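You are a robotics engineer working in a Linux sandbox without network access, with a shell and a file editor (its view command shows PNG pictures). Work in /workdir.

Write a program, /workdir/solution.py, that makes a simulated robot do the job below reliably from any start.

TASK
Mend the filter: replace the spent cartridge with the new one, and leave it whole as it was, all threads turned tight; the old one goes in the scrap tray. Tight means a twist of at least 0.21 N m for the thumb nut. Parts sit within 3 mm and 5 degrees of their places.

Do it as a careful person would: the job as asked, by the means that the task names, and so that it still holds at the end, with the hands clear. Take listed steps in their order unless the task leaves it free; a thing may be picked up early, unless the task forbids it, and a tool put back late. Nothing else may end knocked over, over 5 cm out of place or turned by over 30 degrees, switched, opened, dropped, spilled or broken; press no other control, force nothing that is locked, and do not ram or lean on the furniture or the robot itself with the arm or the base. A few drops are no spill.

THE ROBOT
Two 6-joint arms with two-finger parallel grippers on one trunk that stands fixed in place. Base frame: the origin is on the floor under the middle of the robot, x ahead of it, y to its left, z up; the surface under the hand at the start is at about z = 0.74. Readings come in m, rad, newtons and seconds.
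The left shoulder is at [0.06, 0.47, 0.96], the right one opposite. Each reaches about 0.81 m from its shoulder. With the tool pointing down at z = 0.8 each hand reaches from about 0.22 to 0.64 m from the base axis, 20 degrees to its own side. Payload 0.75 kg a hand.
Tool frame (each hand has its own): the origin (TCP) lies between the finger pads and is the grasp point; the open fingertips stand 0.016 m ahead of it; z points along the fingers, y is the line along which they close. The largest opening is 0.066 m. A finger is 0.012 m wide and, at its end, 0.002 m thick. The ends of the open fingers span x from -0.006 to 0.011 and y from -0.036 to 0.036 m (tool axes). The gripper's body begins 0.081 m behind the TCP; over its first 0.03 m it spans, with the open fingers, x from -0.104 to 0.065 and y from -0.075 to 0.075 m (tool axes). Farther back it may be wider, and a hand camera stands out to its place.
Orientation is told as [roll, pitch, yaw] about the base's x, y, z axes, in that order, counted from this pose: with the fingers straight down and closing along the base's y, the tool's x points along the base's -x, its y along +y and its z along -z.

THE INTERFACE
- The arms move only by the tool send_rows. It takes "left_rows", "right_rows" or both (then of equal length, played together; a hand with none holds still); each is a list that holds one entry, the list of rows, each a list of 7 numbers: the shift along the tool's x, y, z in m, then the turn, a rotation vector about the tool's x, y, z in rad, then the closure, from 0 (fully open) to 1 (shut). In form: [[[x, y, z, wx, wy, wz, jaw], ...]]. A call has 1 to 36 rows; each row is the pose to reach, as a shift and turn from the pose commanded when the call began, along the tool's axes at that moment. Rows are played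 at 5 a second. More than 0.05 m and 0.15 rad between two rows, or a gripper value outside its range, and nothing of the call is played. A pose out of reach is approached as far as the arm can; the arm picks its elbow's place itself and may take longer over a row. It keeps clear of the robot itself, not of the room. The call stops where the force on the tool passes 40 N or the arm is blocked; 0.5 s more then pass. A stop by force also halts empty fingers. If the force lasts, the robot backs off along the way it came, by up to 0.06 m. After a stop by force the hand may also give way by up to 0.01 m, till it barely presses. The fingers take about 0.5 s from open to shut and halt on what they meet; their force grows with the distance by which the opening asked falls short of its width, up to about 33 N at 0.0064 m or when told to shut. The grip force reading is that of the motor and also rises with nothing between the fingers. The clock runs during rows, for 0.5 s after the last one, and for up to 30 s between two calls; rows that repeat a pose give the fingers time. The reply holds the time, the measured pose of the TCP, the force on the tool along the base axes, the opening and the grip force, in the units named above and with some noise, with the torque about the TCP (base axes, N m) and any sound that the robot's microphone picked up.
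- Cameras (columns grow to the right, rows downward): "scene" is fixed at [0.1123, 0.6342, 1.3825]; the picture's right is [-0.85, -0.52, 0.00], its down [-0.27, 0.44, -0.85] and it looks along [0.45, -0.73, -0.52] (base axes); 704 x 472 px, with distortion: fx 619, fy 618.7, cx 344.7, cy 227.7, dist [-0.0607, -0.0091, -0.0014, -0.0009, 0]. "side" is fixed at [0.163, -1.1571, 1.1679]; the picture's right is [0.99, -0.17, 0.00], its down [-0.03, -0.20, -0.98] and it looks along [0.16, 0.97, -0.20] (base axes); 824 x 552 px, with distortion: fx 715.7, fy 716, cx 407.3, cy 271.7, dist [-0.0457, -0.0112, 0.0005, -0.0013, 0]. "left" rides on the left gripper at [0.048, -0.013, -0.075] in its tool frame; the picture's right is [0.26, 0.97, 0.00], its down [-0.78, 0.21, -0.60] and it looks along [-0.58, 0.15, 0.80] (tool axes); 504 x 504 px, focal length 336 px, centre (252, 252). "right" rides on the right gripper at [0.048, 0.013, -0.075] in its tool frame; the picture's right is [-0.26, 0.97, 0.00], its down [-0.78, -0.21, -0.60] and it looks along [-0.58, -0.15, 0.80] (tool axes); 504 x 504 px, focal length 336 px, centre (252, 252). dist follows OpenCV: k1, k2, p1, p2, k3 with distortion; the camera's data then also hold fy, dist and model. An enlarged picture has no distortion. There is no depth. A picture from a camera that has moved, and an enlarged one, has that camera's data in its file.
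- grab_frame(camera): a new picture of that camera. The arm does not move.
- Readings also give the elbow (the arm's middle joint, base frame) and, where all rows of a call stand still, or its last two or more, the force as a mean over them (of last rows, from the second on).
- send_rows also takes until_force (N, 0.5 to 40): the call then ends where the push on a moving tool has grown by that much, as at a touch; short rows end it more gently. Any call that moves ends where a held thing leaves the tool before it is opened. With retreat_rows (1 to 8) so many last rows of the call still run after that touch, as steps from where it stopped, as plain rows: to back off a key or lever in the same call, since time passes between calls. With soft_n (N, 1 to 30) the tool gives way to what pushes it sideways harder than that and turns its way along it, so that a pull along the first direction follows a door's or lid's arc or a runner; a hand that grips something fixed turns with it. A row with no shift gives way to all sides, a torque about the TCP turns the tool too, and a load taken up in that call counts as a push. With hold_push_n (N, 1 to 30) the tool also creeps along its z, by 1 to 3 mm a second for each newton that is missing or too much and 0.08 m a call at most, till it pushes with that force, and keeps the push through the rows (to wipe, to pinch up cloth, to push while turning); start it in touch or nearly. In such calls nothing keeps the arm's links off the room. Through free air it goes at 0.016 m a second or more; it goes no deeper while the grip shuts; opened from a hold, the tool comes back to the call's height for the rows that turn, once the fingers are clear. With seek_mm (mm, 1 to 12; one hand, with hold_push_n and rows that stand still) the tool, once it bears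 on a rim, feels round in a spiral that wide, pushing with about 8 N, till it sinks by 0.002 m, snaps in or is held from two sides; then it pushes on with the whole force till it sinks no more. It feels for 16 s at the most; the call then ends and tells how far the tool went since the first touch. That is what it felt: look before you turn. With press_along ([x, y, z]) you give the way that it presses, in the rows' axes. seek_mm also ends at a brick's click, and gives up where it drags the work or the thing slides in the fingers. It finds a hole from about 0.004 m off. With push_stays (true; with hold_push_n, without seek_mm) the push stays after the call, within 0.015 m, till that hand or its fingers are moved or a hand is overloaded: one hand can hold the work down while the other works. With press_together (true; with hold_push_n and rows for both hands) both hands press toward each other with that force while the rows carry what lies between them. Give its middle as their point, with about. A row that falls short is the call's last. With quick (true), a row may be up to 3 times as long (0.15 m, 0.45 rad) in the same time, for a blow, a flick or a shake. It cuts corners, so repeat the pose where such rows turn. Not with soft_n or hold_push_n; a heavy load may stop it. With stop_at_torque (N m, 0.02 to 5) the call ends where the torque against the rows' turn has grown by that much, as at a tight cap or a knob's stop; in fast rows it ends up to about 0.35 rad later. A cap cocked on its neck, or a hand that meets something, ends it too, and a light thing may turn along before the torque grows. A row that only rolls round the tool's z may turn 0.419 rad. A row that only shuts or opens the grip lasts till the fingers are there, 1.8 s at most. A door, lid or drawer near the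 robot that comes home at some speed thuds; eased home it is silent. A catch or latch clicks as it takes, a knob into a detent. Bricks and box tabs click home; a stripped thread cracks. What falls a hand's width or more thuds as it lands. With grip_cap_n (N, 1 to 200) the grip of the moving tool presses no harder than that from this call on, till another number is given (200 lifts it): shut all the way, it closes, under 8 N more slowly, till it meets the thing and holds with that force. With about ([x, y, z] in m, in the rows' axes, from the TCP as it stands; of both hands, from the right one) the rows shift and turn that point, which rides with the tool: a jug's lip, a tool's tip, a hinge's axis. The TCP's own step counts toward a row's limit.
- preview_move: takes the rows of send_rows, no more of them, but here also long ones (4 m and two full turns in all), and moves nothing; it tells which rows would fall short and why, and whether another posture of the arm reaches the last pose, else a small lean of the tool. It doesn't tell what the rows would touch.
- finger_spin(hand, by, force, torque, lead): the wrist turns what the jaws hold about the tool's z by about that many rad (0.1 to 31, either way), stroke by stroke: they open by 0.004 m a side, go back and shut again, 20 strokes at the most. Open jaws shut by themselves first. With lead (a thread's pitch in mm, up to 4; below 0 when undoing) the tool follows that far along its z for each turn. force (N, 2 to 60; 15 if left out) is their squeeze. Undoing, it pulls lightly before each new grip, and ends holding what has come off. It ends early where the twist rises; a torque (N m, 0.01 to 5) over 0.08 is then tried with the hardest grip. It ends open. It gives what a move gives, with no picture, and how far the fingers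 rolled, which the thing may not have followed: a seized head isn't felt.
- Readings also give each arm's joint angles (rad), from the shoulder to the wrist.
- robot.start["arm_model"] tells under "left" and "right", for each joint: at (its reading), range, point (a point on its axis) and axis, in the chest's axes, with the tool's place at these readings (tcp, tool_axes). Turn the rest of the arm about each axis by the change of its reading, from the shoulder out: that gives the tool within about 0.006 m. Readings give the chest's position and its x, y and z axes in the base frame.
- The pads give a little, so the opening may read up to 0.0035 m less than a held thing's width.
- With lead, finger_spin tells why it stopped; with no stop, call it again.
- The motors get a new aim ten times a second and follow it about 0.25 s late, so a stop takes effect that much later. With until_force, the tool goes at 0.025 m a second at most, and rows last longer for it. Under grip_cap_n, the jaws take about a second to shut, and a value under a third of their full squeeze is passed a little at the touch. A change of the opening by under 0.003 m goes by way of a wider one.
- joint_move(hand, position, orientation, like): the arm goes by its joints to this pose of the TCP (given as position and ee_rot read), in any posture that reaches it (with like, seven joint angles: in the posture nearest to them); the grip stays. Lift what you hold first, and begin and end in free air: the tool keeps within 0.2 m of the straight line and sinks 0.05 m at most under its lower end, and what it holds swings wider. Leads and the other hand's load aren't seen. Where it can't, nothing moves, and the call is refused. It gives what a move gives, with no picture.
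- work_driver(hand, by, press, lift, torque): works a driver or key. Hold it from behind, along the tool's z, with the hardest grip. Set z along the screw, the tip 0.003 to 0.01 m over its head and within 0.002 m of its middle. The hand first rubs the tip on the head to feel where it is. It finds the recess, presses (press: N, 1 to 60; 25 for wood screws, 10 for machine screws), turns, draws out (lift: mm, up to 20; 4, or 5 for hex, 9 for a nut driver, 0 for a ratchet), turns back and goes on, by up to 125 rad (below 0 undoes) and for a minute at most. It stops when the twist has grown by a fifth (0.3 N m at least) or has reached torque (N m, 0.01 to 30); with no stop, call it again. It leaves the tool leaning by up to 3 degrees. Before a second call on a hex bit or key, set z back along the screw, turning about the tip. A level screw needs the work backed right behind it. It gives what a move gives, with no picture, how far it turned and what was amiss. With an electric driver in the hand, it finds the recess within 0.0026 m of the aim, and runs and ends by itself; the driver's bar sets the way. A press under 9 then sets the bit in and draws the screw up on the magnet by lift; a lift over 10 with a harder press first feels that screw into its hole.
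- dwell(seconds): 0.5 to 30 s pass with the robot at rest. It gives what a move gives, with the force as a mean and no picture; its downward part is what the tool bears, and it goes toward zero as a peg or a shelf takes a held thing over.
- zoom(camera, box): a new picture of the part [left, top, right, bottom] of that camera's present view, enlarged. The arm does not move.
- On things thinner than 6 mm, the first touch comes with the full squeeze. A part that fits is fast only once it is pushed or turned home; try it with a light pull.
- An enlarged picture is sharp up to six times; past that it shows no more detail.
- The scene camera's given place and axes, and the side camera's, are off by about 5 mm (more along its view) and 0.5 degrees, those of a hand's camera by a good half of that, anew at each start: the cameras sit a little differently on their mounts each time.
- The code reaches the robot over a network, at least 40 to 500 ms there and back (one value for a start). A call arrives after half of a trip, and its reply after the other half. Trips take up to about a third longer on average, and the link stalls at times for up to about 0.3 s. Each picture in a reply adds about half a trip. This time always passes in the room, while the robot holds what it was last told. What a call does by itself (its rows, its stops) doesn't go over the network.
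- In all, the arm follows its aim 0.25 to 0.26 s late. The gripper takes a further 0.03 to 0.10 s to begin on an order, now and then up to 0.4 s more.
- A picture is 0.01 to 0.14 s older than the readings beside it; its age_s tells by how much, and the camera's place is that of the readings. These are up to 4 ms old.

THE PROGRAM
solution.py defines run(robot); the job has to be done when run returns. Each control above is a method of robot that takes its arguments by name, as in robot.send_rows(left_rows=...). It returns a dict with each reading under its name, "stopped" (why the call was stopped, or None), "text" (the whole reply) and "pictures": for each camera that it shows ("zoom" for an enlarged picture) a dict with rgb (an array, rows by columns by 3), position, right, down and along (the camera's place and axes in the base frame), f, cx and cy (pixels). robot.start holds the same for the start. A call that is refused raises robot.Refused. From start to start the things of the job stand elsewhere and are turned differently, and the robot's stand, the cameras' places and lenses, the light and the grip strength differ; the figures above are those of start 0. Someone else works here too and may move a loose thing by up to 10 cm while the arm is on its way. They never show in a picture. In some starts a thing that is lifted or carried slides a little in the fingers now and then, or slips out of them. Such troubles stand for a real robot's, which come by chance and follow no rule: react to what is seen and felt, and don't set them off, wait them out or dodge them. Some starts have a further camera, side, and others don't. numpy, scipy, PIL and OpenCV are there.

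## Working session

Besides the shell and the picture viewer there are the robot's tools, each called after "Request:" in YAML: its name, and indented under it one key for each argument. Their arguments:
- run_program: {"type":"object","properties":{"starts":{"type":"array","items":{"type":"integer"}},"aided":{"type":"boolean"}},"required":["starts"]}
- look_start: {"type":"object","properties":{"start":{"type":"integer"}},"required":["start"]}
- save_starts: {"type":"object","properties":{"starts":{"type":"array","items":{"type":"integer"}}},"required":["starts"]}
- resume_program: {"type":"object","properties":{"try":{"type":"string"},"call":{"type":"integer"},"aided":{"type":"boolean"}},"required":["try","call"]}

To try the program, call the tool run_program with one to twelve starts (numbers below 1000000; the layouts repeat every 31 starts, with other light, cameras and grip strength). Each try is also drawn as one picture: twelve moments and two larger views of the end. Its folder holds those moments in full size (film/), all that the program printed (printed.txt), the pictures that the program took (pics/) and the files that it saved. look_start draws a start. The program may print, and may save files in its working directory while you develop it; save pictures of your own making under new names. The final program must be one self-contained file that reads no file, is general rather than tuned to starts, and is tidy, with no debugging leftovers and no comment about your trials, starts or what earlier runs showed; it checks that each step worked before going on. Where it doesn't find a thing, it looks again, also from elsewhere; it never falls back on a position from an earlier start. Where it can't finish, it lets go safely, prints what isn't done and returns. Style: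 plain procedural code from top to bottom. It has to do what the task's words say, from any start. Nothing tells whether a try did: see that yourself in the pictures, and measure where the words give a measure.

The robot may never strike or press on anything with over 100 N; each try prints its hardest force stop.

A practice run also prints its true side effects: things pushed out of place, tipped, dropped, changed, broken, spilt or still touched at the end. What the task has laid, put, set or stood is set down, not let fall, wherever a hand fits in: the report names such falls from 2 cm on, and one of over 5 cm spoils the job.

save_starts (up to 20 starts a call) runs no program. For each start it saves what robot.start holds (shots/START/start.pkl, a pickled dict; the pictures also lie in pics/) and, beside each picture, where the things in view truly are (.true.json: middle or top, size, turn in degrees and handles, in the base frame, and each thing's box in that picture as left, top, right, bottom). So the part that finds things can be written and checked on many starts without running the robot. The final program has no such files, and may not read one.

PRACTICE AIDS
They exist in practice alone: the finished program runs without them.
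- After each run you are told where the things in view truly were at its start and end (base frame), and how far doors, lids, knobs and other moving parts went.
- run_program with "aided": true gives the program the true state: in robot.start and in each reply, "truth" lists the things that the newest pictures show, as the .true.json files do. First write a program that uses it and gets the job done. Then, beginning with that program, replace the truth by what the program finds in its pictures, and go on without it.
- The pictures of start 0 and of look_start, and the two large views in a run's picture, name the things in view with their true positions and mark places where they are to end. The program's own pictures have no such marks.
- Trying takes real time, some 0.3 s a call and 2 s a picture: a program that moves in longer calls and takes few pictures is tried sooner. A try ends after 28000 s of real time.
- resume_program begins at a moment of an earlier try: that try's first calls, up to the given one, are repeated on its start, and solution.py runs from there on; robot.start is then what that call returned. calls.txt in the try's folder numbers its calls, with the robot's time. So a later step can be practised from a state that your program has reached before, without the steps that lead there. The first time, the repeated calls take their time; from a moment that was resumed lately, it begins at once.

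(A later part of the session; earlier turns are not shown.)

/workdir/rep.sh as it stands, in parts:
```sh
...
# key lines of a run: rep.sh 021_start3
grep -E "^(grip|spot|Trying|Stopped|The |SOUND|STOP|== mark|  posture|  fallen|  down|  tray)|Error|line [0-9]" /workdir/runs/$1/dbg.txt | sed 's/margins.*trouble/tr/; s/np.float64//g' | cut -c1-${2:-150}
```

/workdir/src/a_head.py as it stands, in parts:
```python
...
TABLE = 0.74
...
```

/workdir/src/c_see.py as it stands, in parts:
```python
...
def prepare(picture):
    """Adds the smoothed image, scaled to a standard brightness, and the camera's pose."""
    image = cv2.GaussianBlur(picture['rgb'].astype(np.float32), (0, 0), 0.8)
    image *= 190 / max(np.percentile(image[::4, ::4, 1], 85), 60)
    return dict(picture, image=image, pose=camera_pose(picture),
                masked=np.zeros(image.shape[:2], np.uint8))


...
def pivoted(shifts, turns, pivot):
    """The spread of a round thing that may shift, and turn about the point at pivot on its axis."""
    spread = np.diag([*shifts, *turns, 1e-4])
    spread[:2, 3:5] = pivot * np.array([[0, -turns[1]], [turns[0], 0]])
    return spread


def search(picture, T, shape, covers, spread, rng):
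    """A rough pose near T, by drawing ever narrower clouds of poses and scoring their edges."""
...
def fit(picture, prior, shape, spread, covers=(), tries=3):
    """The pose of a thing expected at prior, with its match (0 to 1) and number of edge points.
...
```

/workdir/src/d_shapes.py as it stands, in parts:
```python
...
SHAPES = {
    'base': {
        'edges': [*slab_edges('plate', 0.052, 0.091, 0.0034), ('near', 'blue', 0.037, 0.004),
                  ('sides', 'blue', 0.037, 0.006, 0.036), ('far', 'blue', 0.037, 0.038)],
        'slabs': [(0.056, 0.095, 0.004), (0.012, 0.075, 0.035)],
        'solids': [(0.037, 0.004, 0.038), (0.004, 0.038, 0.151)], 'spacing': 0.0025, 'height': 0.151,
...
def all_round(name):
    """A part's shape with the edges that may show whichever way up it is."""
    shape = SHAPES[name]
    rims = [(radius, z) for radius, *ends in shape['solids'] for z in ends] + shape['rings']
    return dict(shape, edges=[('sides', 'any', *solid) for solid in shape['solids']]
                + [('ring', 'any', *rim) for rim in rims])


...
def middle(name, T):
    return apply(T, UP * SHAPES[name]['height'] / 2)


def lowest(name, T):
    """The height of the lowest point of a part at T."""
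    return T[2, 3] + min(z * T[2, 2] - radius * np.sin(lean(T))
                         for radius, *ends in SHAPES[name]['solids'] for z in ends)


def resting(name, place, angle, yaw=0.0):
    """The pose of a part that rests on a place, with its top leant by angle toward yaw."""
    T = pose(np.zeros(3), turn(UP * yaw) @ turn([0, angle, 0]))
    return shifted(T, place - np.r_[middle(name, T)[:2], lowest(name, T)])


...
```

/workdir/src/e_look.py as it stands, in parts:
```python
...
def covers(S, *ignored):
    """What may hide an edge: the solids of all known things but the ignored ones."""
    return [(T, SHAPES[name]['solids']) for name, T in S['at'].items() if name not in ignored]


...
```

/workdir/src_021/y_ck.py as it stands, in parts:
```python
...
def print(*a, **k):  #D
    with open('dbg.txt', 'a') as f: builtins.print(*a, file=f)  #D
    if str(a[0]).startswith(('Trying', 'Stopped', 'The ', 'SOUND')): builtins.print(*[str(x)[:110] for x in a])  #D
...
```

```bash
cd /workdir; for s in 10 18 19 7 22 5; do echo "=== $s"; grep -E "^(grip|spot|Trying|Stopped|  posture|  fallen|  step|STOP)" runs/022_start$s/dbg.txt | sed 's/margins.*trouble/tr/; s/np.float64//g; s/\.0,/,/g' | cut -c1-170 | awk '/forced drop/{f=1} f' | tail -${N:-17}; done
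```

```text
=== 10
Trying again: the new cartridge is not where it was
  fallen [((0.39), [382.9, 158.1, 771.7])]
grip new left cost 8.25 tilt 1.41 roll -0.96 lean 1.41 [-37.4, 46.2, 31.7]
grip new left cost 8.25 tilt 1.41 roll -0.96 lean 1.41 [-37.4, 46.2, 31.7]
  step [-11.8, 0.9, -0.0]
STOP ['chest axes: [[1, -0.0001, 0.0001], [0.0001, 1, 0.0], [-0.0001, 0, 1.0]]', 'stops so far: 1, the hardest at 46 N', 'stopped in row 6 (left hand): the force on the t
Trying again: stopped in row 6 (left hand): the force on the tool passed its limit at 46 N (the readings are from after the stop); the commanded pose is now the measured 
grip new left cost 10.77 tilt 1.41 roll -0.83 lean 1.41 [-31.8, 18, 19.0]
grip new left cost 10.77 tilt 1.41 roll -0.83 lean 1.41 [-31.8, 18, 19.0]
  step [-11.8, -0.1, 0.0]
STOP ['chest axes: [[1, -0.0001, 0.0], [0.0001, 1, 0.0], [0, 0, 1.0]]', 'stops so far: 2, the hardest at 64 N', 'stopped in row 6 (left hand): the force on the tool passe
Trying again: stopped in row 6 (left hand): the force on the tool passed its limit at 64 N (the readings are from after the stop); the commanded pose is now the measured 
grip new left cost 10.49 tilt 1.88 roll -0.81 lean 1.28 [-31.9, 12.8, 21.3]
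grip new left cost 10.49 tilt 1.88 roll -0.81 lean 1.28 [-31.9, 12.8, 21.3]
  step [-11.5, -0.2, 0.0]
Trying again: the new cartridge is not where it was
Stopped: it kept going wrong. Not done: fit the new cartridge, put the bell on, screw the thumb nut tight.
=== 18
  step [5.8, 1.4, -0.0]
Trying again: the filter bell is not where it was
  fallen []
  fallen [((0.35), [220.5, -199.8, 778.2])]
grip bell right cost 4.59 tilt 1.04 roll -2.47 lean 1.49 [-177.1, -125.5, 38.2]
grip bell right cost 4.59 tilt 1.04 roll -2.47 lean 1.49 [-177.1, -125.5, 38.2]
  step [5.8, 1.4, -0.0]
Trying again: the filter bell is not where it was
  fallen []
  fallen [((0.35), [220.2, -198.4, 779.2])]
grip bell right cost 4.60 tilt 1.05 roll -2.47 lean 1.50 [-177.4, -124, 39.2]
grip bell right cost 4.60 tilt 1.05 roll -2.47 lean 1.50 [-177.4, -124, 39.2]
  step [5.8, 1.4, -0.0]
Trying again: the filter bell is not where it was
  fallen []
  fallen []
Stopped: the filter bell was not found. Not done: put the bell on, screw the thumb nut tight.
=== 19
Trying again: forced drop of spent
  fallen [((0.66), [285.6, -177.3, 764.3]), ((0.64), [285.7, -177.3, 763.9]), ((0.6), [285.3, -178.6, 766.4])]
grip spent right cost 1.16 tilt 1.43 roll -2.25 lean 1.58 [-95.9, -102.9, 24.3]
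  step [11.3, 3.9, -0.0]
Trying again: the spent cartridge is not where it was
  fallen [((0.66), [294.8, -174.2, 763.6]), ((0.66), [294.6, -174.1, 763.9]), ((0.66), [294.7, -174.2, 763.9])]
grip spent right cost 1.45 tilt 1.43 roll -2.24 lean 1.58 [-86.7, -99.8, 23.6]
  step [11.3, 3.9, -0.0]
grip new right cost 0.21 tilt 0.15 roll -0.00 lean 0.00 [-48.6, 154.8, 47.0]
  step [0, 0, 0.0]
STOP ['chest position: [-0.0002, -0, 0.9599]', 'chest axes: [[1, 0, 0.0], [0, 1, 0.0], [0, 0, 1.0]]', 'stopped in row 13 (right hand): the held thing left the tool; the c
Trying again: stopped in row 13 (right hand): the held thing left the tool; the commanded pose is now the measured one
  fallen [((0.5), [305.3, -0.6, 765.5]), ((0.38), [530.8, -233.9, 769.7]), ((0.37), [525.1, 92.6, 771.7])]
grip new right cost 3.06 tilt 1.37 roll 0.15 lean 1.52 [-76.2, 73.8, 25.5]
grip new right cost 3.06 tilt 1.37 roll 0.15 lean 1.52 [-76.2, 73.8, 25.5]
  step [-0, 0, 0.0]
Stopped: there is no free place on the table. Not done: fit the new cartridge, put the bell on, screw the thumb nut tight.
=== 7
Trying again: forced drop of spent
  fallen [((0.51), [478.9, -127.2, 764.5]), ((0.5), [474.4, -123.6, 766.0]), ((0.5), [475.5, -123, 768.1])]
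grip new left cost 0.28 tilt 0.23 roll -0.00 lean 0.00 [2.2, 162.2, 47.0]
  step [0, 0, 0.0]
Trying again: forced drop of new
  fallen [((0.49), [708.3, 291.7, 764.3]), ((0.47), [708.2, 291.8, 764.4]), ((0.47), [707.4, 293.1, 763.6])]
grip new left cost 22.59 tilt 1.15 roll -1.83 lean 1.60 [230.3, 205, 24.3]
Stopped: no hand can get at the new cartridge. Not done: fit the new cartridge, put the bell on, screw the thumb nut tight.
=== 22
Trying again: forced drop of spent
  fallen []
  fallen []
Stopped: the spent cartridge was not found. Not done: put the spent cartridge in the scrap tray, fit the new cartridge, put the bell on, screw the thumb nut tight.
=== 5
  step [0, 0, 0.0]
grip bell left cost 0.19 tilt 0.15 roll -0.00 lean 0.00 [-116.3, 67.3, 53.2]
  step [0, 0, 0.0]
Trying again: forced drop of bell
  fallen [((0.57), [419, 271.7, 769.5]), ((0.5), [419, 271.7, 769.5]), ((0.5), [419, 271.8, 769.5])]
grip bell left cost 4.22 tilt 1.28 roll -3.02 lean 1.58 [-18.2, 138.9, 29.5]
grip bell left cost 4.22 tilt 1.28 roll -3.02 lean 1.58 [-18.2, 138.9, 29.5]
  step [-2.2, -5.6, 0.0]
spot bell [-7.2, 247.2, 0.0] tr 0.00
grip bell left cost 0.19 tilt 0.15 roll -0.00 lean 0.00 [-9.8, 248.6, 53.8]
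  step [0, 0, 0.0]
grip nut left cost 0.04 tilt 0.00 roll -0.00 lean 0.00 [-17.4, 157.9, 8.8]
  step [0, 0, 0.0]
Trying again: the thumb nut is not where it was
  fallen []
  fallen []
Stopped: the thumb nut was not found. Not done: screw the thumb nut tight.
```

```bash
cd /workdir; export OPENBLAS_NUM_THREADS=1; cat > vw.py <<'E'
# vw.py run:n run:n ... -> tiles of debug pictures;  vw.py -l run  lists them
import sys,cv2,pickle,numpy as np
if sys.argv[1]=='-l':
    for r in sys.argv[2:]:
        L=pickle.load(open(f'/workdir/runs/{r}/log.pkl','rb')); out=[]; last=None
        for e in L:
            if e.get('kind')=='pic':
                if e['name']!=last and e['name'] not in('locate','grip'): out.append('%d:%s'%(e['n'],e['name']))
                last=e['name']
        print(r,' '.join(out[-40:]))
else:
    ims=[]
    for a in sys.argv[1:]:
        r,ns=a.split(':')
        for n in ns.split(','): ims.append(cv2.resize(cv2.imread(f'/workdir/runs/{r}/d{int(n):03d}.jpg'),(500,500),interpolation=cv2.INTER_AREA))
    c=4 if len(ims)>3 else len(ims)
    while len(ims)%c: ims.append(ims[0]*0)
    cv2.imwrite('/workdir/v/a.png',np.vstack([np.hstack(ims[k:k+c]) for k in range(0,len(ims),c)]))
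E
python3 vw.py -l 022_start10 022_start18 022_start19 022_start5 022_start22 022_start7 | cut -c1-520; awk '/forced drop of new/{f=1} f' runs/022_start10/dbg.txt | grep -E "fallen|see new" | sed 's/np.float64//g' | grep -E "fallen|match 0.[4-9]" | cut -c1-130 | tail -22
```

```text
022_start10 8:survey 19:left nut 20:survey 24:bell 30:left bell 31:survey 35:spent 39:mishap 41:on rod? 42:survey 52:spent 58:left spent 59:survey 63:new 67:mishap 69:on rod? 70:survey 80:new 82:mishap 84:on rod? 85:survey 95:new 97:mishap 99:on rod? 100:survey 110:new 112:mishap 114:on rod? 115:survey 125:new 127:mishap 129:on rod? 130:survey 140:new 142:mishap 143:survey 147:new 149:mishap 150:survey 154:new
022_start18 40:left bell 41:survey 45:spent 49:mishap 51:on rod? 52:survey 62:new 66:mishap 68:on rod? 69:survey 79:bell 85:left bell 86:survey 90:new 96:left new 97:survey 101:new 107:left new 109:new 116:left new 118:bell 122:mishap 124:on rod? 125:survey 143:bell 144:mishap 146:on rod? 147:survey 165:bell 166:mishap 168:on rod? 169:survey 187:bell 188:mishap 190:on rod? 191:survey 209:bell 210:mishap 212:on rod? 213:survey
022_start19 3:survey 8:survey 19:left nut 20:survey 24:bell 27:mishap 29:on rod? 30:survey 34:bell 40:left bell 41:survey 45:spent 49:mishap 51:on rod? 52:survey 62:spent 65:mishap 67:on rod? 68:survey 78:spent 84:left spent 85:survey 89:new 92:mishap 94:on rod? 95:survey 105:new 109:mishap 111:survey
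022_start5 3:survey 8:survey 19:left nut 20:survey 24:bell 30:left bell 31:survey 35:spent 39:mishap 41:on rod? 42:survey 52:spent 58:left spent 59:survey 63:new 67:mishap 69:on rod? 70:survey 80:new 86:left new 88:new 95:left new 97:bell 101:mishap 103:on rod? 104:survey 114:bell 120:left bell 122:bell 130:left bell 132:nut 133:mishap 135:on rod? 136:survey
022_start22 3:survey 8:survey 19:left nut 20:survey 24:bell 30:left bell 31:survey 35:spent 39:mishap 41:on rod? 42:survey
022_start7 3:survey 8:survey 19:left nut 20:survey 24:bell 30:left bell 31:survey 35:spent 39:mishap 41:on rod? 42:survey 52:new 56:mishap 58:on rod? 59:survey
  see new [8.4, 2.4, -16.3, 0.0, -245.7] match 0.40 397 lean 1.33 low -0.016
  see new [7.3, -30.5, -16.4, -97.3, -234.9] match 0.40 400 lean 1.32 low -0.016
  see new [7.8, 35.4, 27.1, 414.2, 171.5] match 0.63 241 lean 2.01 low -0.011
  fallen [((0.39), [384.4, 159.2, 769.5]), ((0.34), [620.8, -201.4, 780.7]), ((0.32), [410.5, 190.4, 773.7])]
  see new [5.7, -1.9, -29.0, 190.3, -5.2] match 0.53 195 lean 1.53 low -0.016
  see new [-0.8, 0.2, -11.6, 129.2, -1.3] match 0.47 179 lean 1.40 low -0.027
  see new [5.6, 16.9, 14.8, -134.1, 0.0] match 0.40 260 lean 1.70 low 0.002
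  fallen [((0.38), [383.3, 158.9, 771.5])]
  see new [7.2, -1.2, -30.9, 186.5, -5.1] match 0.52 204 lean 1.52 low -0.016
  see new [-1.0, -1.2, -7.8, 101.0, -0.9] match 0.49 178 lean 1.42 low -0.024
  see new [6.0, 16.4, 13.8, -135.6, -0.0] match 0.41 259 lean 1.71 low 0.001
  see new [8.5, 34.1, 26.8, 412.4, 170.8] match 0.62 242 lean 2.01 low -0.011
  see new [2.9, 30.7, 28.7, 432.7, -0.2] match 0.59 227 lean 2.00 low -0.009
  fallen [((0.39), [383.9, 158.3, 770.5]), ((0.35), [615.6, -201.7, 780.7]), ((0.32), [329.8, -200.9, 780.6])]
  see new [6.9, -0.9, -30.2, 187.7, -5.2] match 0.52 206 lean 1.52 low -0.016
  see new [-1.2, 0.0, -10.2, 111.3, -0.9] match 0.50 180 lean 1.41 low -0.026
  see new [4.4, 16.4, 16.3, -163.1, -0.0] match 0.41 259 lean 1.73 low 0.001
  fallen [((0.39), [382.9, 158.1, 771.7])]
  see new [1.7, -23.1, -12.6, 25.6, 11.1] match 0.42 221 lean 1.43 low -0.011
  see new [0.2, -5.0, 0.1, -22.3, 0.1] match 0.46 158 lean 1.41 low -0.011
  see new [0.3, -3.8, -1.1, -43.4, 1.1] match 0.42 133 lean 1.37 low -0.012
  see new [-1.0, -2.8, -2.7, -89.3, -0.9] match 0.40 147 lean 1.28 low -0.014
```

```bash
cd /workdir; python3 vw.py 022_start10:70,71,140,141 022_start18:125,126,143 022_start5:104; sed -n '/forced drop of bell/,$p' runs/022_start18/dbg.txt | grep -E "candidate|see bell" | head -12 | cut -c1-120
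```

```text
  see bell [-5.4, 3.5, -2.2, 4.7, -2.3] match 0.21 232 lean 0.01 low 0.031
  see bell [-4.0, 3.9, -4.9, 3.1, -17.4] match 0.16 235 lean 0.02 low 0.049
  see bell [-1.4, 5.7, 3.3, -13.2, 2.5] match 0.13 213 lean 0.01 low 0.041
  see bell [15.6, -11.4, -2.3, 55.2, 133.1] match 0.12 209 lean 1.43 low -0.002
  see bell [-13.0, 15.5, 6.0, 51.6, -124.4] match 0.22 123 lean 1.71 low -0.007
  see bell [2.4, 4.3, -5.2, 84.7, 35.0] match 0.22 200 lean 1.48 low -0.005
  see bell [-4.1, 1.5, -4.6, 24.0, -0.0] match 0.37 239 lean 1.55 low -0.005
  see bell [17.3, -7.5, 8.7, -172.2, 71.7] match 0.29 173 lean 1.76 low -0.010
  see bell [20.6, -10.0, 10.8, 21.4, 21.4] match 0.26 209 lean 1.60 low 0.008
  see bell [-9.6, 11.2, 4.9, 0.2, -86.7] match 0.18 200 lean 1.66 low -0.004
  see bell [1.1, -0.8, 0.3, 6.0, -2.4] match 0.07 147 lean 1.58 low -0.000
  see bell [-1.8, 23.0, 0.7, 6.0, -2.5] match 0.30 145 lean 1.56 low 0.001
```

View /workdir/v/a.png

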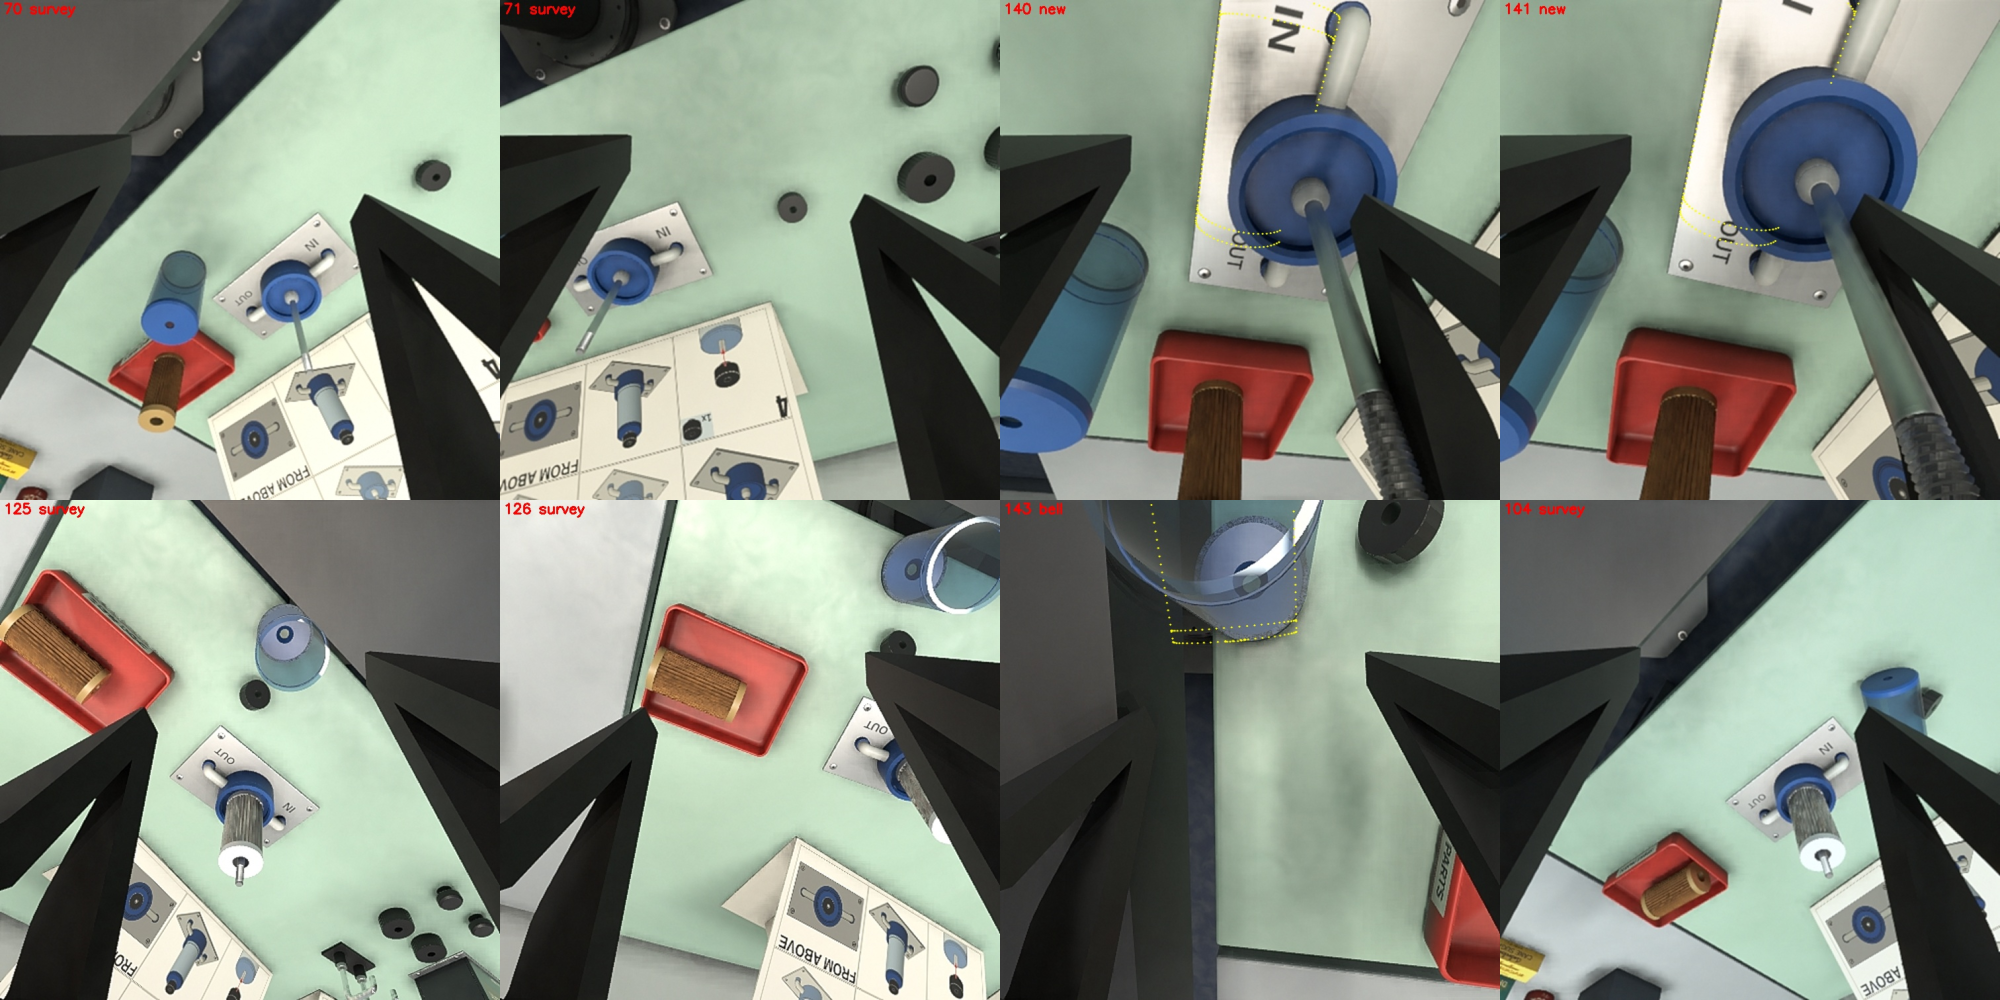

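```bash
cd /workdir; python3 vw.py 022_start5:105,132,136,137,138,139,140,141; sed -n '/nut is not where/,$p' runs/022_start5/dbg.txt | grep -E "candidate|see nut|truth" | head -12 | cut -c1-200; grep -B12 -A6 "found no way" runs/022_start3/dbg.txt | cut -c1-170
```

```text
   truth []
  candidate nut [435.0, 310.0, 740.0] 0.86
  candidate nut [484.2, 95.0, 740.0] 0.54
  candidate nut [435.0, 310.0, 740.0] 0.88
  candidate nut [433.3, 473.3, 740.0] 0.87
  candidate nut [456.7, 86.7, 740.0] 0.58
  candidate nut [556.7, 491.7, 740.0] 0.92
  see nut [-1.4, -1.2, 0.4, -0.1, 0.6] match 0.31 128 lean 0.00 low 0.000
  candidate nut [431.7, 476.7, 740.0] 0.82
  candidate nut [426.7, 578.3, 740.0] 0.74
  candidate nut [440.0, 302.5, 740.0] 0.87
  candidate nut [442.5, 455.0, 740.0] 0.85
  swing [ 0.91 -0.14  2.32 -0.06  0.22  0.06] [-0.    0.    0.   -0.01  0.01  0.02] None 459.6
  swing [ 0.91 -0.15  2.31 -0.05  0.22  0.06] [-0.    0.02  0.01  0.01 -0.   -0.01] None 460.4
  hand left fix [-1.9, 1.4, 0.8, -1.6, 4.3, 2.2] match 0.59 356
  swing [ 0.91 -0.13  2.3  -0.05  0.22  0.06] [-0.    0.    0.01 -0.01  0.    0.01] None 461.6
  step [10.3, 6.2, -0.0]
  see new [-1.5, 1.9, -1.3, -1.9, -1.3] match 0.63 206 lean 1.55 low -0.001
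  see new [-0.5, -0.4, 1.0, -0.1, 0.1] match 0.70 202 lean 1.55 low -0.000
  see new [-4.8, 0.6, -1.4, -17.4, -7.9] match 0.62 164 lean 1.53 low -0.002
      TRUE new [-114.0, 41.0, 23.0] yaw -138.0 tilt 90 mine-true [-0.6, 0.4, 0.1] t 478.4
  grip new [1.1, -3.9, -0.8, -59.5, -9.9] match 0.52 146 w 0.0454 tilt 1.25
      TRUE new [-114.0, 41.0, 242.0] yaw -135.0 tilt 86 mine-true [-1.2, 1.1, -0.7] t 482.9
spot new [-2.5, 277.8, 0.0] margins [11.0, 123.2, 500.5, 17.5, 157.8, 413.0, 14.7, 277.2, 397.7] trouble 0.00
Trying again: it found no way there; nothing moved
   truth [('new cartridge', [0.397, 0.23, 0.962], 30), ('filter bell', [0.374, 0.175, 0.792], 0), ('thumb nut', [0.32, -0.031, 0.75], 0), ('spent cartridge', [0.43, -0.23
  grip new [-3.8, -2.0, -1.5, -29.9, 30.7] match 0.78 138 w 0.0454 tilt 1.24
      TRUE new [-36.0, 211.0, 218.0] yaw -92.0 tilt 31 mine-true [-3.4, 2.9, 1.8] t 488.2
spot new [-42.5, 287.8, 0.0] margins [13.0, 82.5, 622.4, 57.5, 170.9, 424.3, 12.6, 276.4, 409.1] trouble 0.00
  swing [ 0.46 -0.4   2.58  0.04 -0.16 -0.11] [ 0.    0.    0.    0.02  0.01 -0.01] None 501.5
  grip new [1.1, 0.4, -0.3, 6.5, -10.1] match 0.82 137 w 0.0455 tilt 1.27
```

View /workdir/v/a.png

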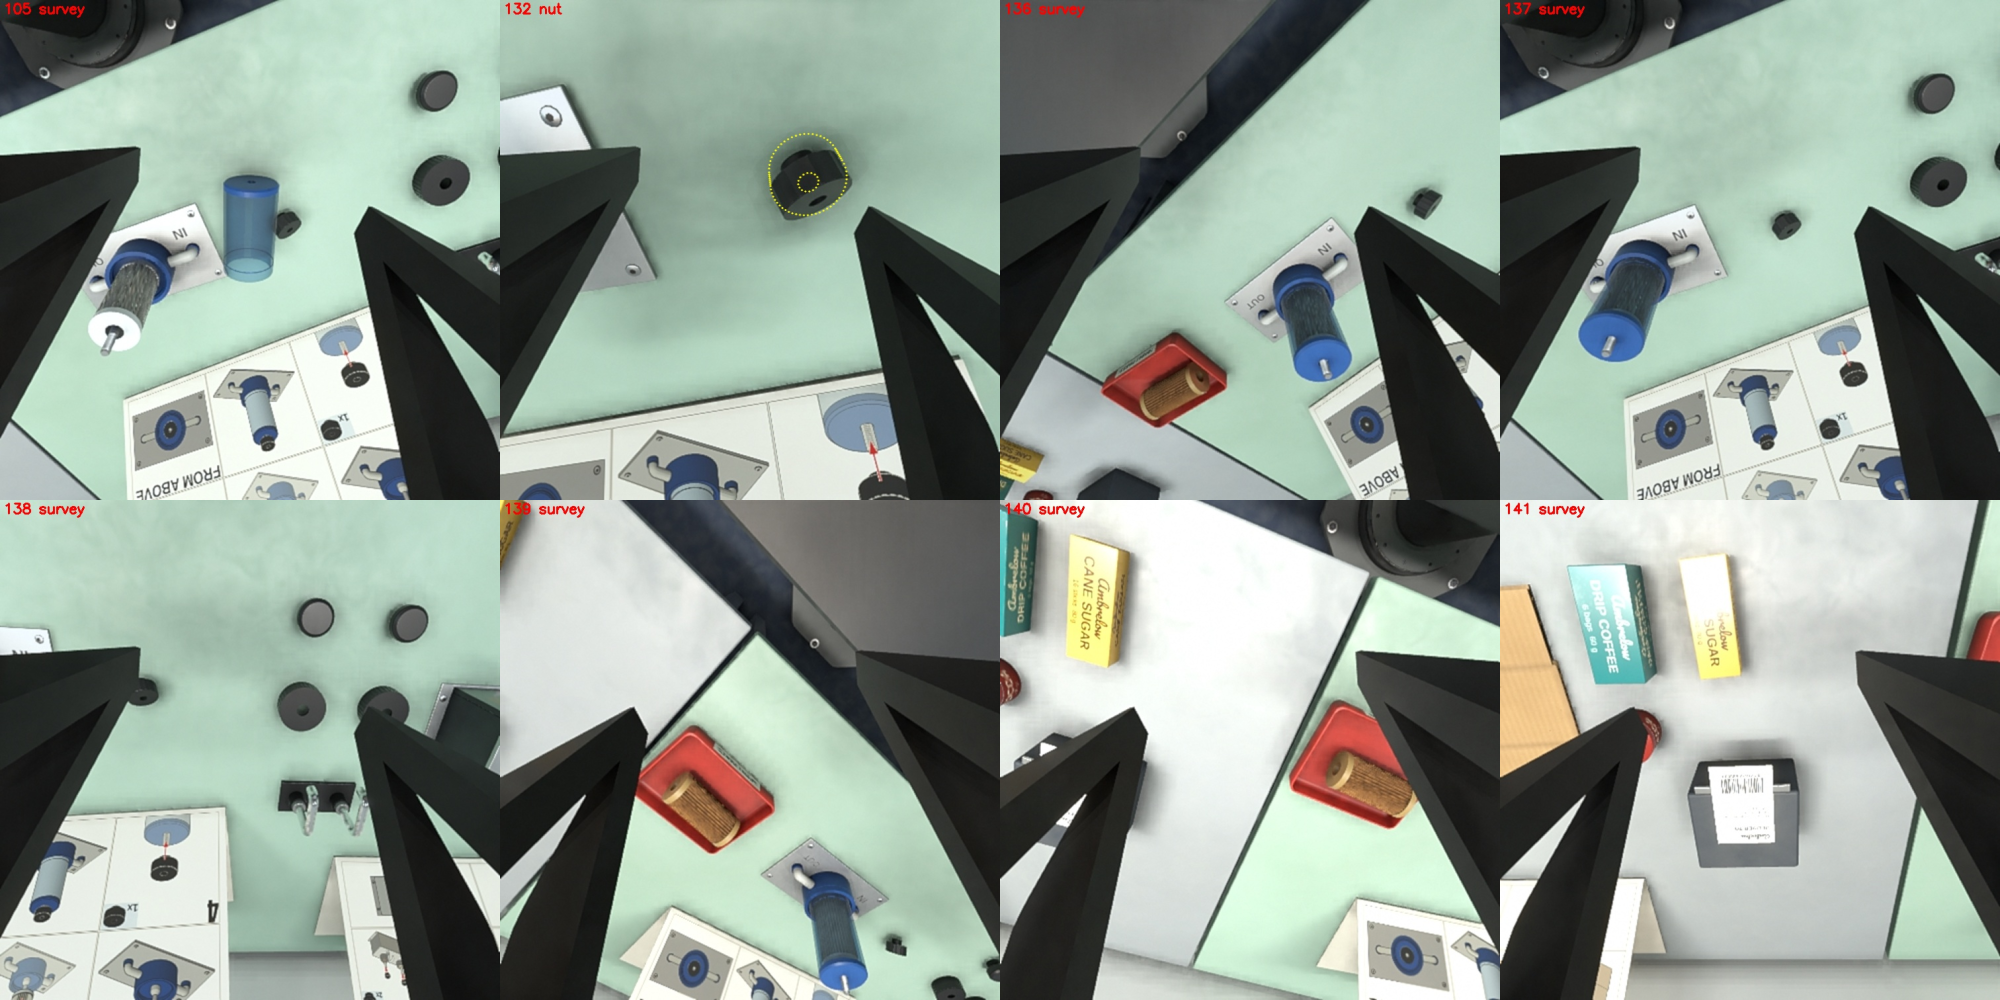

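```bash
cd /workdir; export OPENBLAS_NUM_THREADS=1; python3 - <<'E'
import pickle,glob,numpy as np
np.set_printoptions(precision=2,suppress=True,linewidth=200)
n=0
for run in ('021_start5','018_start1'):
    L=[e for e in pickle.load(open('runs/'+run+'/log.pkl','rb')) if e.get('kind')=='move']; n=0
    for k,e in enumerate(L):
        if e['stopped'] and 'reach' in e['stopped']:
            n+=1
            if n in (1,3,4,7): print(run,'dt %.1f'%(e['t']-L[k-1]['t']),repr(e['stopped']),[l for l in e['text'].splitlines() if 'reach' in l][0][:300])
E
grep -h "swing" runs/022_start*/dbg.txt | awk '{print $NF}' | wc -l; grep -c "found no way" runs/022_start*/dbg.txt | grep -v ":0"; for s in 10 8 13; do awk '/mark step2/{f=1} /mark step3/{f=0} f' runs/022_start$s/dbg.txt | grep -E "swing|down" | cut -c1-120 | tail -8; done
```

```text
021_start5 dt 2.6 'a pose was out of reach' left hand out of reach, approached as far as the arm can: row 9 (row 9: the arm can't take that pose from this posture; short by 0.012 m and 0.105 rad)
021_start5 dt 1.1 'a pose was out of reach' left hand out of reach, approached as far as the arm can: row 2 (row 2: the arm can't take that pose from this posture; short by 0.007 m and 0.035 rad)
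021_start5 dt 1.1 'a pose was out of reach' left hand out of reach, approached as far as the arm can: row 2 (row 2: the arm can't take that pose from this posture; short by 0.008 m and 0.052 rad)
021_start5 dt 1.2 'a pose was out of reach' left hand out of reach, approached as far as the arm can: row 2 (row 2: the arm can't take that pose from this posture; short by 0.006 m and 0.017 rad)
018_start1 dt 4.9 'a pose was out of reach' right hand out of reach, approached as far as the arm can: row 20 (row 20: joint 2 at its end (1 is at the shoulder); short by 0.006 m and 0.122 rad)
018_start1 dt 4.7 'a pose was out of reach' right hand out of reach, approached as far as the arm can: row 19 (row 19: joint 2 at its end (1 is at the shoulder); short by 0.006 m and 0.122 rad)
018_start1 dt 5.2 'a pose was out of reach' right hand out of reach, approached as far as the arm can: row 20 (row 20: joint 2 at its end (1 is at the shoulder); short by 0.006 m and 0.122 rad)
314
runs/022_start3/dbg.txt:1
  swing [ 0.81  0.48  1.07  0.    1.35 -0.  ] [-0.    0.01  0.01  0.   -0.    0.  ] None 210.0
  swing [0.79 0.42 1.85 0.05 0.21 0.03] [-0.    0.01  0.    0.01  0.01 -0.01] None 283.5
  swing [0.79 0.4  1.84 0.05 0.21 0.03] [-0.    0.02  0.01  0.01  0.01 -0.01] None 284.3
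  swing [0.78 0.45 1.81 0.05 0.25 0.03] [ 0.    0.01  0.02  0.01 -0.   -0.01] None 285.3
  swing [0.78 0.5  1.77 0.07 0.28 0.02] [ 0.    0.    0.01 -0.01  0.    0.01] None 286.1
  swing [0.78 0.48 1.78 0.06 0.27 0.02] [-0.    0.02  0.   -0.    0.    0.01] None 286.9
  down [-6.2, -6.8, 6.3] low 0.0010 [ 1.3   0.6   0.8  -0.07  0.09  0.02]
  swing [ 0.74  0.42  1.13 -0.    1.49 -0.  ] [-0.    0.01  0.02  0.   -0.01 -0.  ] None 214.6
  swing [ 0.79  0.49  1.07 -0.    1.41 -0.  ] [ 0.    0.    0.02 -0.   -0.01 -0.  ] None 230.8
```

```bash
cd /workdir; export OPENBLAS_NUM_THREADS=1; cat > t25.py <<'E'
from lib import *
import lib; lib.print=lambda *a,**k:None
import builtins,os
if not os.path.exists('nuts.pkl'):
    out=[]
    for run in sorted(glob.glob('runs/019_*')+glob.glob('runs/02*')):
        try: L=pickle.load(open(run+'/log.pkl','rb'))
        except: continue
        tr=None; first=True
        for k,e in enumerate(L):
            if e.get('kind')=='truth' and e['name']=='thumb nut': tr=(k,e)
            if e.get('kind')=='pic' and (e['name']=='examine' or e['name']=='nut' and first):
                first=first and e['name']!='nut'
                p=e['pic']
                for x in ('rgb','masked'): p[x]=cv2.imdecode(p[x],-1)
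                out.append(dict(run=run[5:],n=e['n'],name=e['name'],pic=p,things=e['things'],tilt=tr[1]['tilt'] if tr and k-tr[0]<8 else None))
    pickle.dump(out,open('nuts.pkl','wb')); sys.exit()
for c in pickle.load(open('nuts.pkl','rb'))[int(sys.argv[1])::2]:
    p=prepare(c['pic']); p['pose']=c['pic']['pose']; p['masked']=c['pic']['masked']; S={'at':c['things']}
    place=np.r_[middle('nut',S['at']['nut'])[:2],TABLE]; res=[]
    for angle in (0,0.72,np.pi/2,np.pi):
        free=np.sin(angle)>0.01
        spread = pivoted([0.004] * 3, [0.25 if free else 0.02, 0.1 if free else 0.02], SHAPES['nut']['height'] / 2)
        fs=[fit(p,resting('nut',place,angle,yaw),all_round('nut'),spread,covers(S,'nut'),tries=2) for yaw in np.arange(8 if free else 1)*np.pi/4]
        T,m,n=max(fs,key=lambda f:(f[1]-0.3)*f[2])
        res.append('%3d/%.2f/%2d'%((m-.3)*n,m,round((lowest('nut',T)-TABLE)*1e3)))
    builtins.print(c['run'][1:3]+c['run'][9:],c['name'][:2],c['tilt'],*res,flush=True)
E
rm -f nuts.pkl; python3 t25.py; (python3 t25.py 0 > o0.txt & python3 t25.py 1 > o1.txt; wait); cat o0.txt o1.txt | sort -k3,3n -k2,2 | cut -c1-100; grep -h "swing" runs/022_start*/dbg.txt | awk '{d=$NF-p; p=$NF; if (d>0 && d<4) h[int(d*2)/2]++} END{for(k in h) printf "%s:%d ", k,h[k]}'
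```

```text
210 ex 0  51/0.62/ 2  22/0.48/ 3 -22/0.20/ 1  22/0.40/ 9
2110 ex 0  44/0.58/ 0  19/0.47/ 2 -18/0.16/ 3  19/0.38/ 7
220 ex 0  51/0.62/ 2  12/0.38/ 2 -10/0.24/ 0  26/0.42/ 9
2213 ex None  42/0.56/-6  23/0.49/-4 -11/0.24/-8  46/0.50/ 0
223 ex 0  43/0.57/ 2  21/0.49/ 4 -14/0.22/ 1  16/0.37/ 8
229 ex 0  45/0.58/ 0  26/0.47/ 3 -17/0.21/-1  17/0.38/ 7
210 nu 0  49/0.61/ 2  23/0.49/ 3 -15/0.19/ 3  24/0.41/ 9
2110 nu 0  44/0.58/ 1  23/0.46/ 2 -14/0.22/-2  20/0.39/ 7
2119 nu 0  52/0.63/ 0  29/0.50/ 3  -9/0.25/ 0  19/0.38/ 7
2123 nu 0  44/0.57/ 1  22/0.45/ 4 -10/0.24/-1  17/0.37/ 8
218 nu 0  49/0.60/ 0  28/0.48/ 3 -10/0.24/ 0  23/0.40/ 7
220 nu 0  50/0.61/ 2  23/0.49/ 4 -16/0.18/ 4  24/0.41/ 9
2213 nu None  57/0.65/ 1  23/0.49/ 2  -8/0.25/-3  22/0.40/ 7
2223 nu 0  43/0.57/ 2  25/0.45/ 0 -16/0.21/ 3  17/0.38/ 8
223 nu 0  57/0.65/ 1  23/0.49/ 3  -9/0.25/-1  27/0.42/ 8
225 nu None -43/0.03/-1 -35/0.09/-1 -41/0.08/ 0 -63/0.03/ 0
228 nu 0  51/0.62/ 0  26/0.47/ 3 -16/0.23/ 1  25/0.41/ 7
229 nu 0  59/0.67/ 1  23/0.49/ 2 -19/0.21/-4  24/0.41/ 8
229 ex 90  -6/0.26/-1  15/0.39/-1  64/0.59/-1 -22/0.20/-1
228 ex 180  46/0.59/-6  25/0.52/-3  -9/0.25/-6  51/0.52/ 1
229 ex 180  46/0.59/-6  30/0.55/-4  -6/0.27/-5  62/0.57/ 1
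0.5:54 1.5:23 1:69 2.5:2 2:8 
```

```bash
cd /workdir; python3 - <<'E'
import re,glob
for f in sorted(glob.glob('runs/022_start*/dbg.txt')):
    L=open(f).read().splitlines(); out=[]
    for k,l in enumerate(L):
        if l.startswith('  step'):
            s=[]
            for m in L[k+1:k+14]:
                if m.startswith('  see'): 
                    g=re.search(r'see (\w+) .*match (\S+) (\d+) lean (\S+) low (\S+)',m); s.append(g.groups())
                elif not m.startswith('  swing'): break
            if s and float(s[0][3])>0.3: out.append(s[0][0][:2]+' '+' '.join('%s/%d'%(x[1][1:],round(float(x[4])*1e3)) for x in s))
    print(f[9:16],' | '.join(out))
E
```

```text
start0/ sp .65/0 .64/1 .68/1 | ne .67/-3 .67/-3 .72/2 | ne .64/0 .63/0 .63/0 | be .74/0 .73/0 .41/-2 | be .59/-1 .60/-1 .62/-1
start10 sp .63/1 .67/1 .67/0 | ne .54/-14 .46/-24 | ne .53/-16 .47/-27 | ne .52/-16 .49/-24 | ne .52/-16 .50/-26 | ne .42/-11 .46/-11 | ne .42/-12 .40/-14 | ne .30/-7
start13 ne .54/-1 .54/0 .65/0 | nu .18/134 | nu .14/129 | nu .21/128 | nu .21/135 | nu .20/133 | nu .20/134
start18 ne .61/-1 .62/0 .68/4 | ne .56/-2 .57/-2 .62/1 | be .16/-5 | be .16/4 | be .05/3 | be .25/-8
start19 sp .75/1 .71/0 .28/3 | sp .75/0 .73/0 .72/0 | ne .60/-3 .58/-1 .52/1
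start22 
start23 ne .55/2 .55/2 .69/1 | ne .54/3 .57/1 .66/2 | be .63/-1 .63/-1 .65/-1 | be .59/0 .59/0 .55/0
start3/ ne .58/0 .64/1 .64/2 | ne .72/1 .67/-1 .34/-2 | ne .63/-1 .70/0 .62/-2 | be .62/0 .63/0 .59/1
start5/ sp .76/-1 .76/0 .76/1 | ne .63/0 .59/0 .50/1 | be .51/-1 .52/-1 .59/1
start7/ 
start8/ be .76/3 .75/2 .46/3 | be .59/0 .59/0 .56/0 | nu .56/133 .49/135 .40/133 | nu .22/127 | nu .23/129 | nu .17/143 | nu .18/142 | nu .23/129
start9/ ne .66/0 .66/0 .61/-1 | nu .54/0 .65/1 .67/0 | nu .68/-2 .66/-3 .66/-2
```

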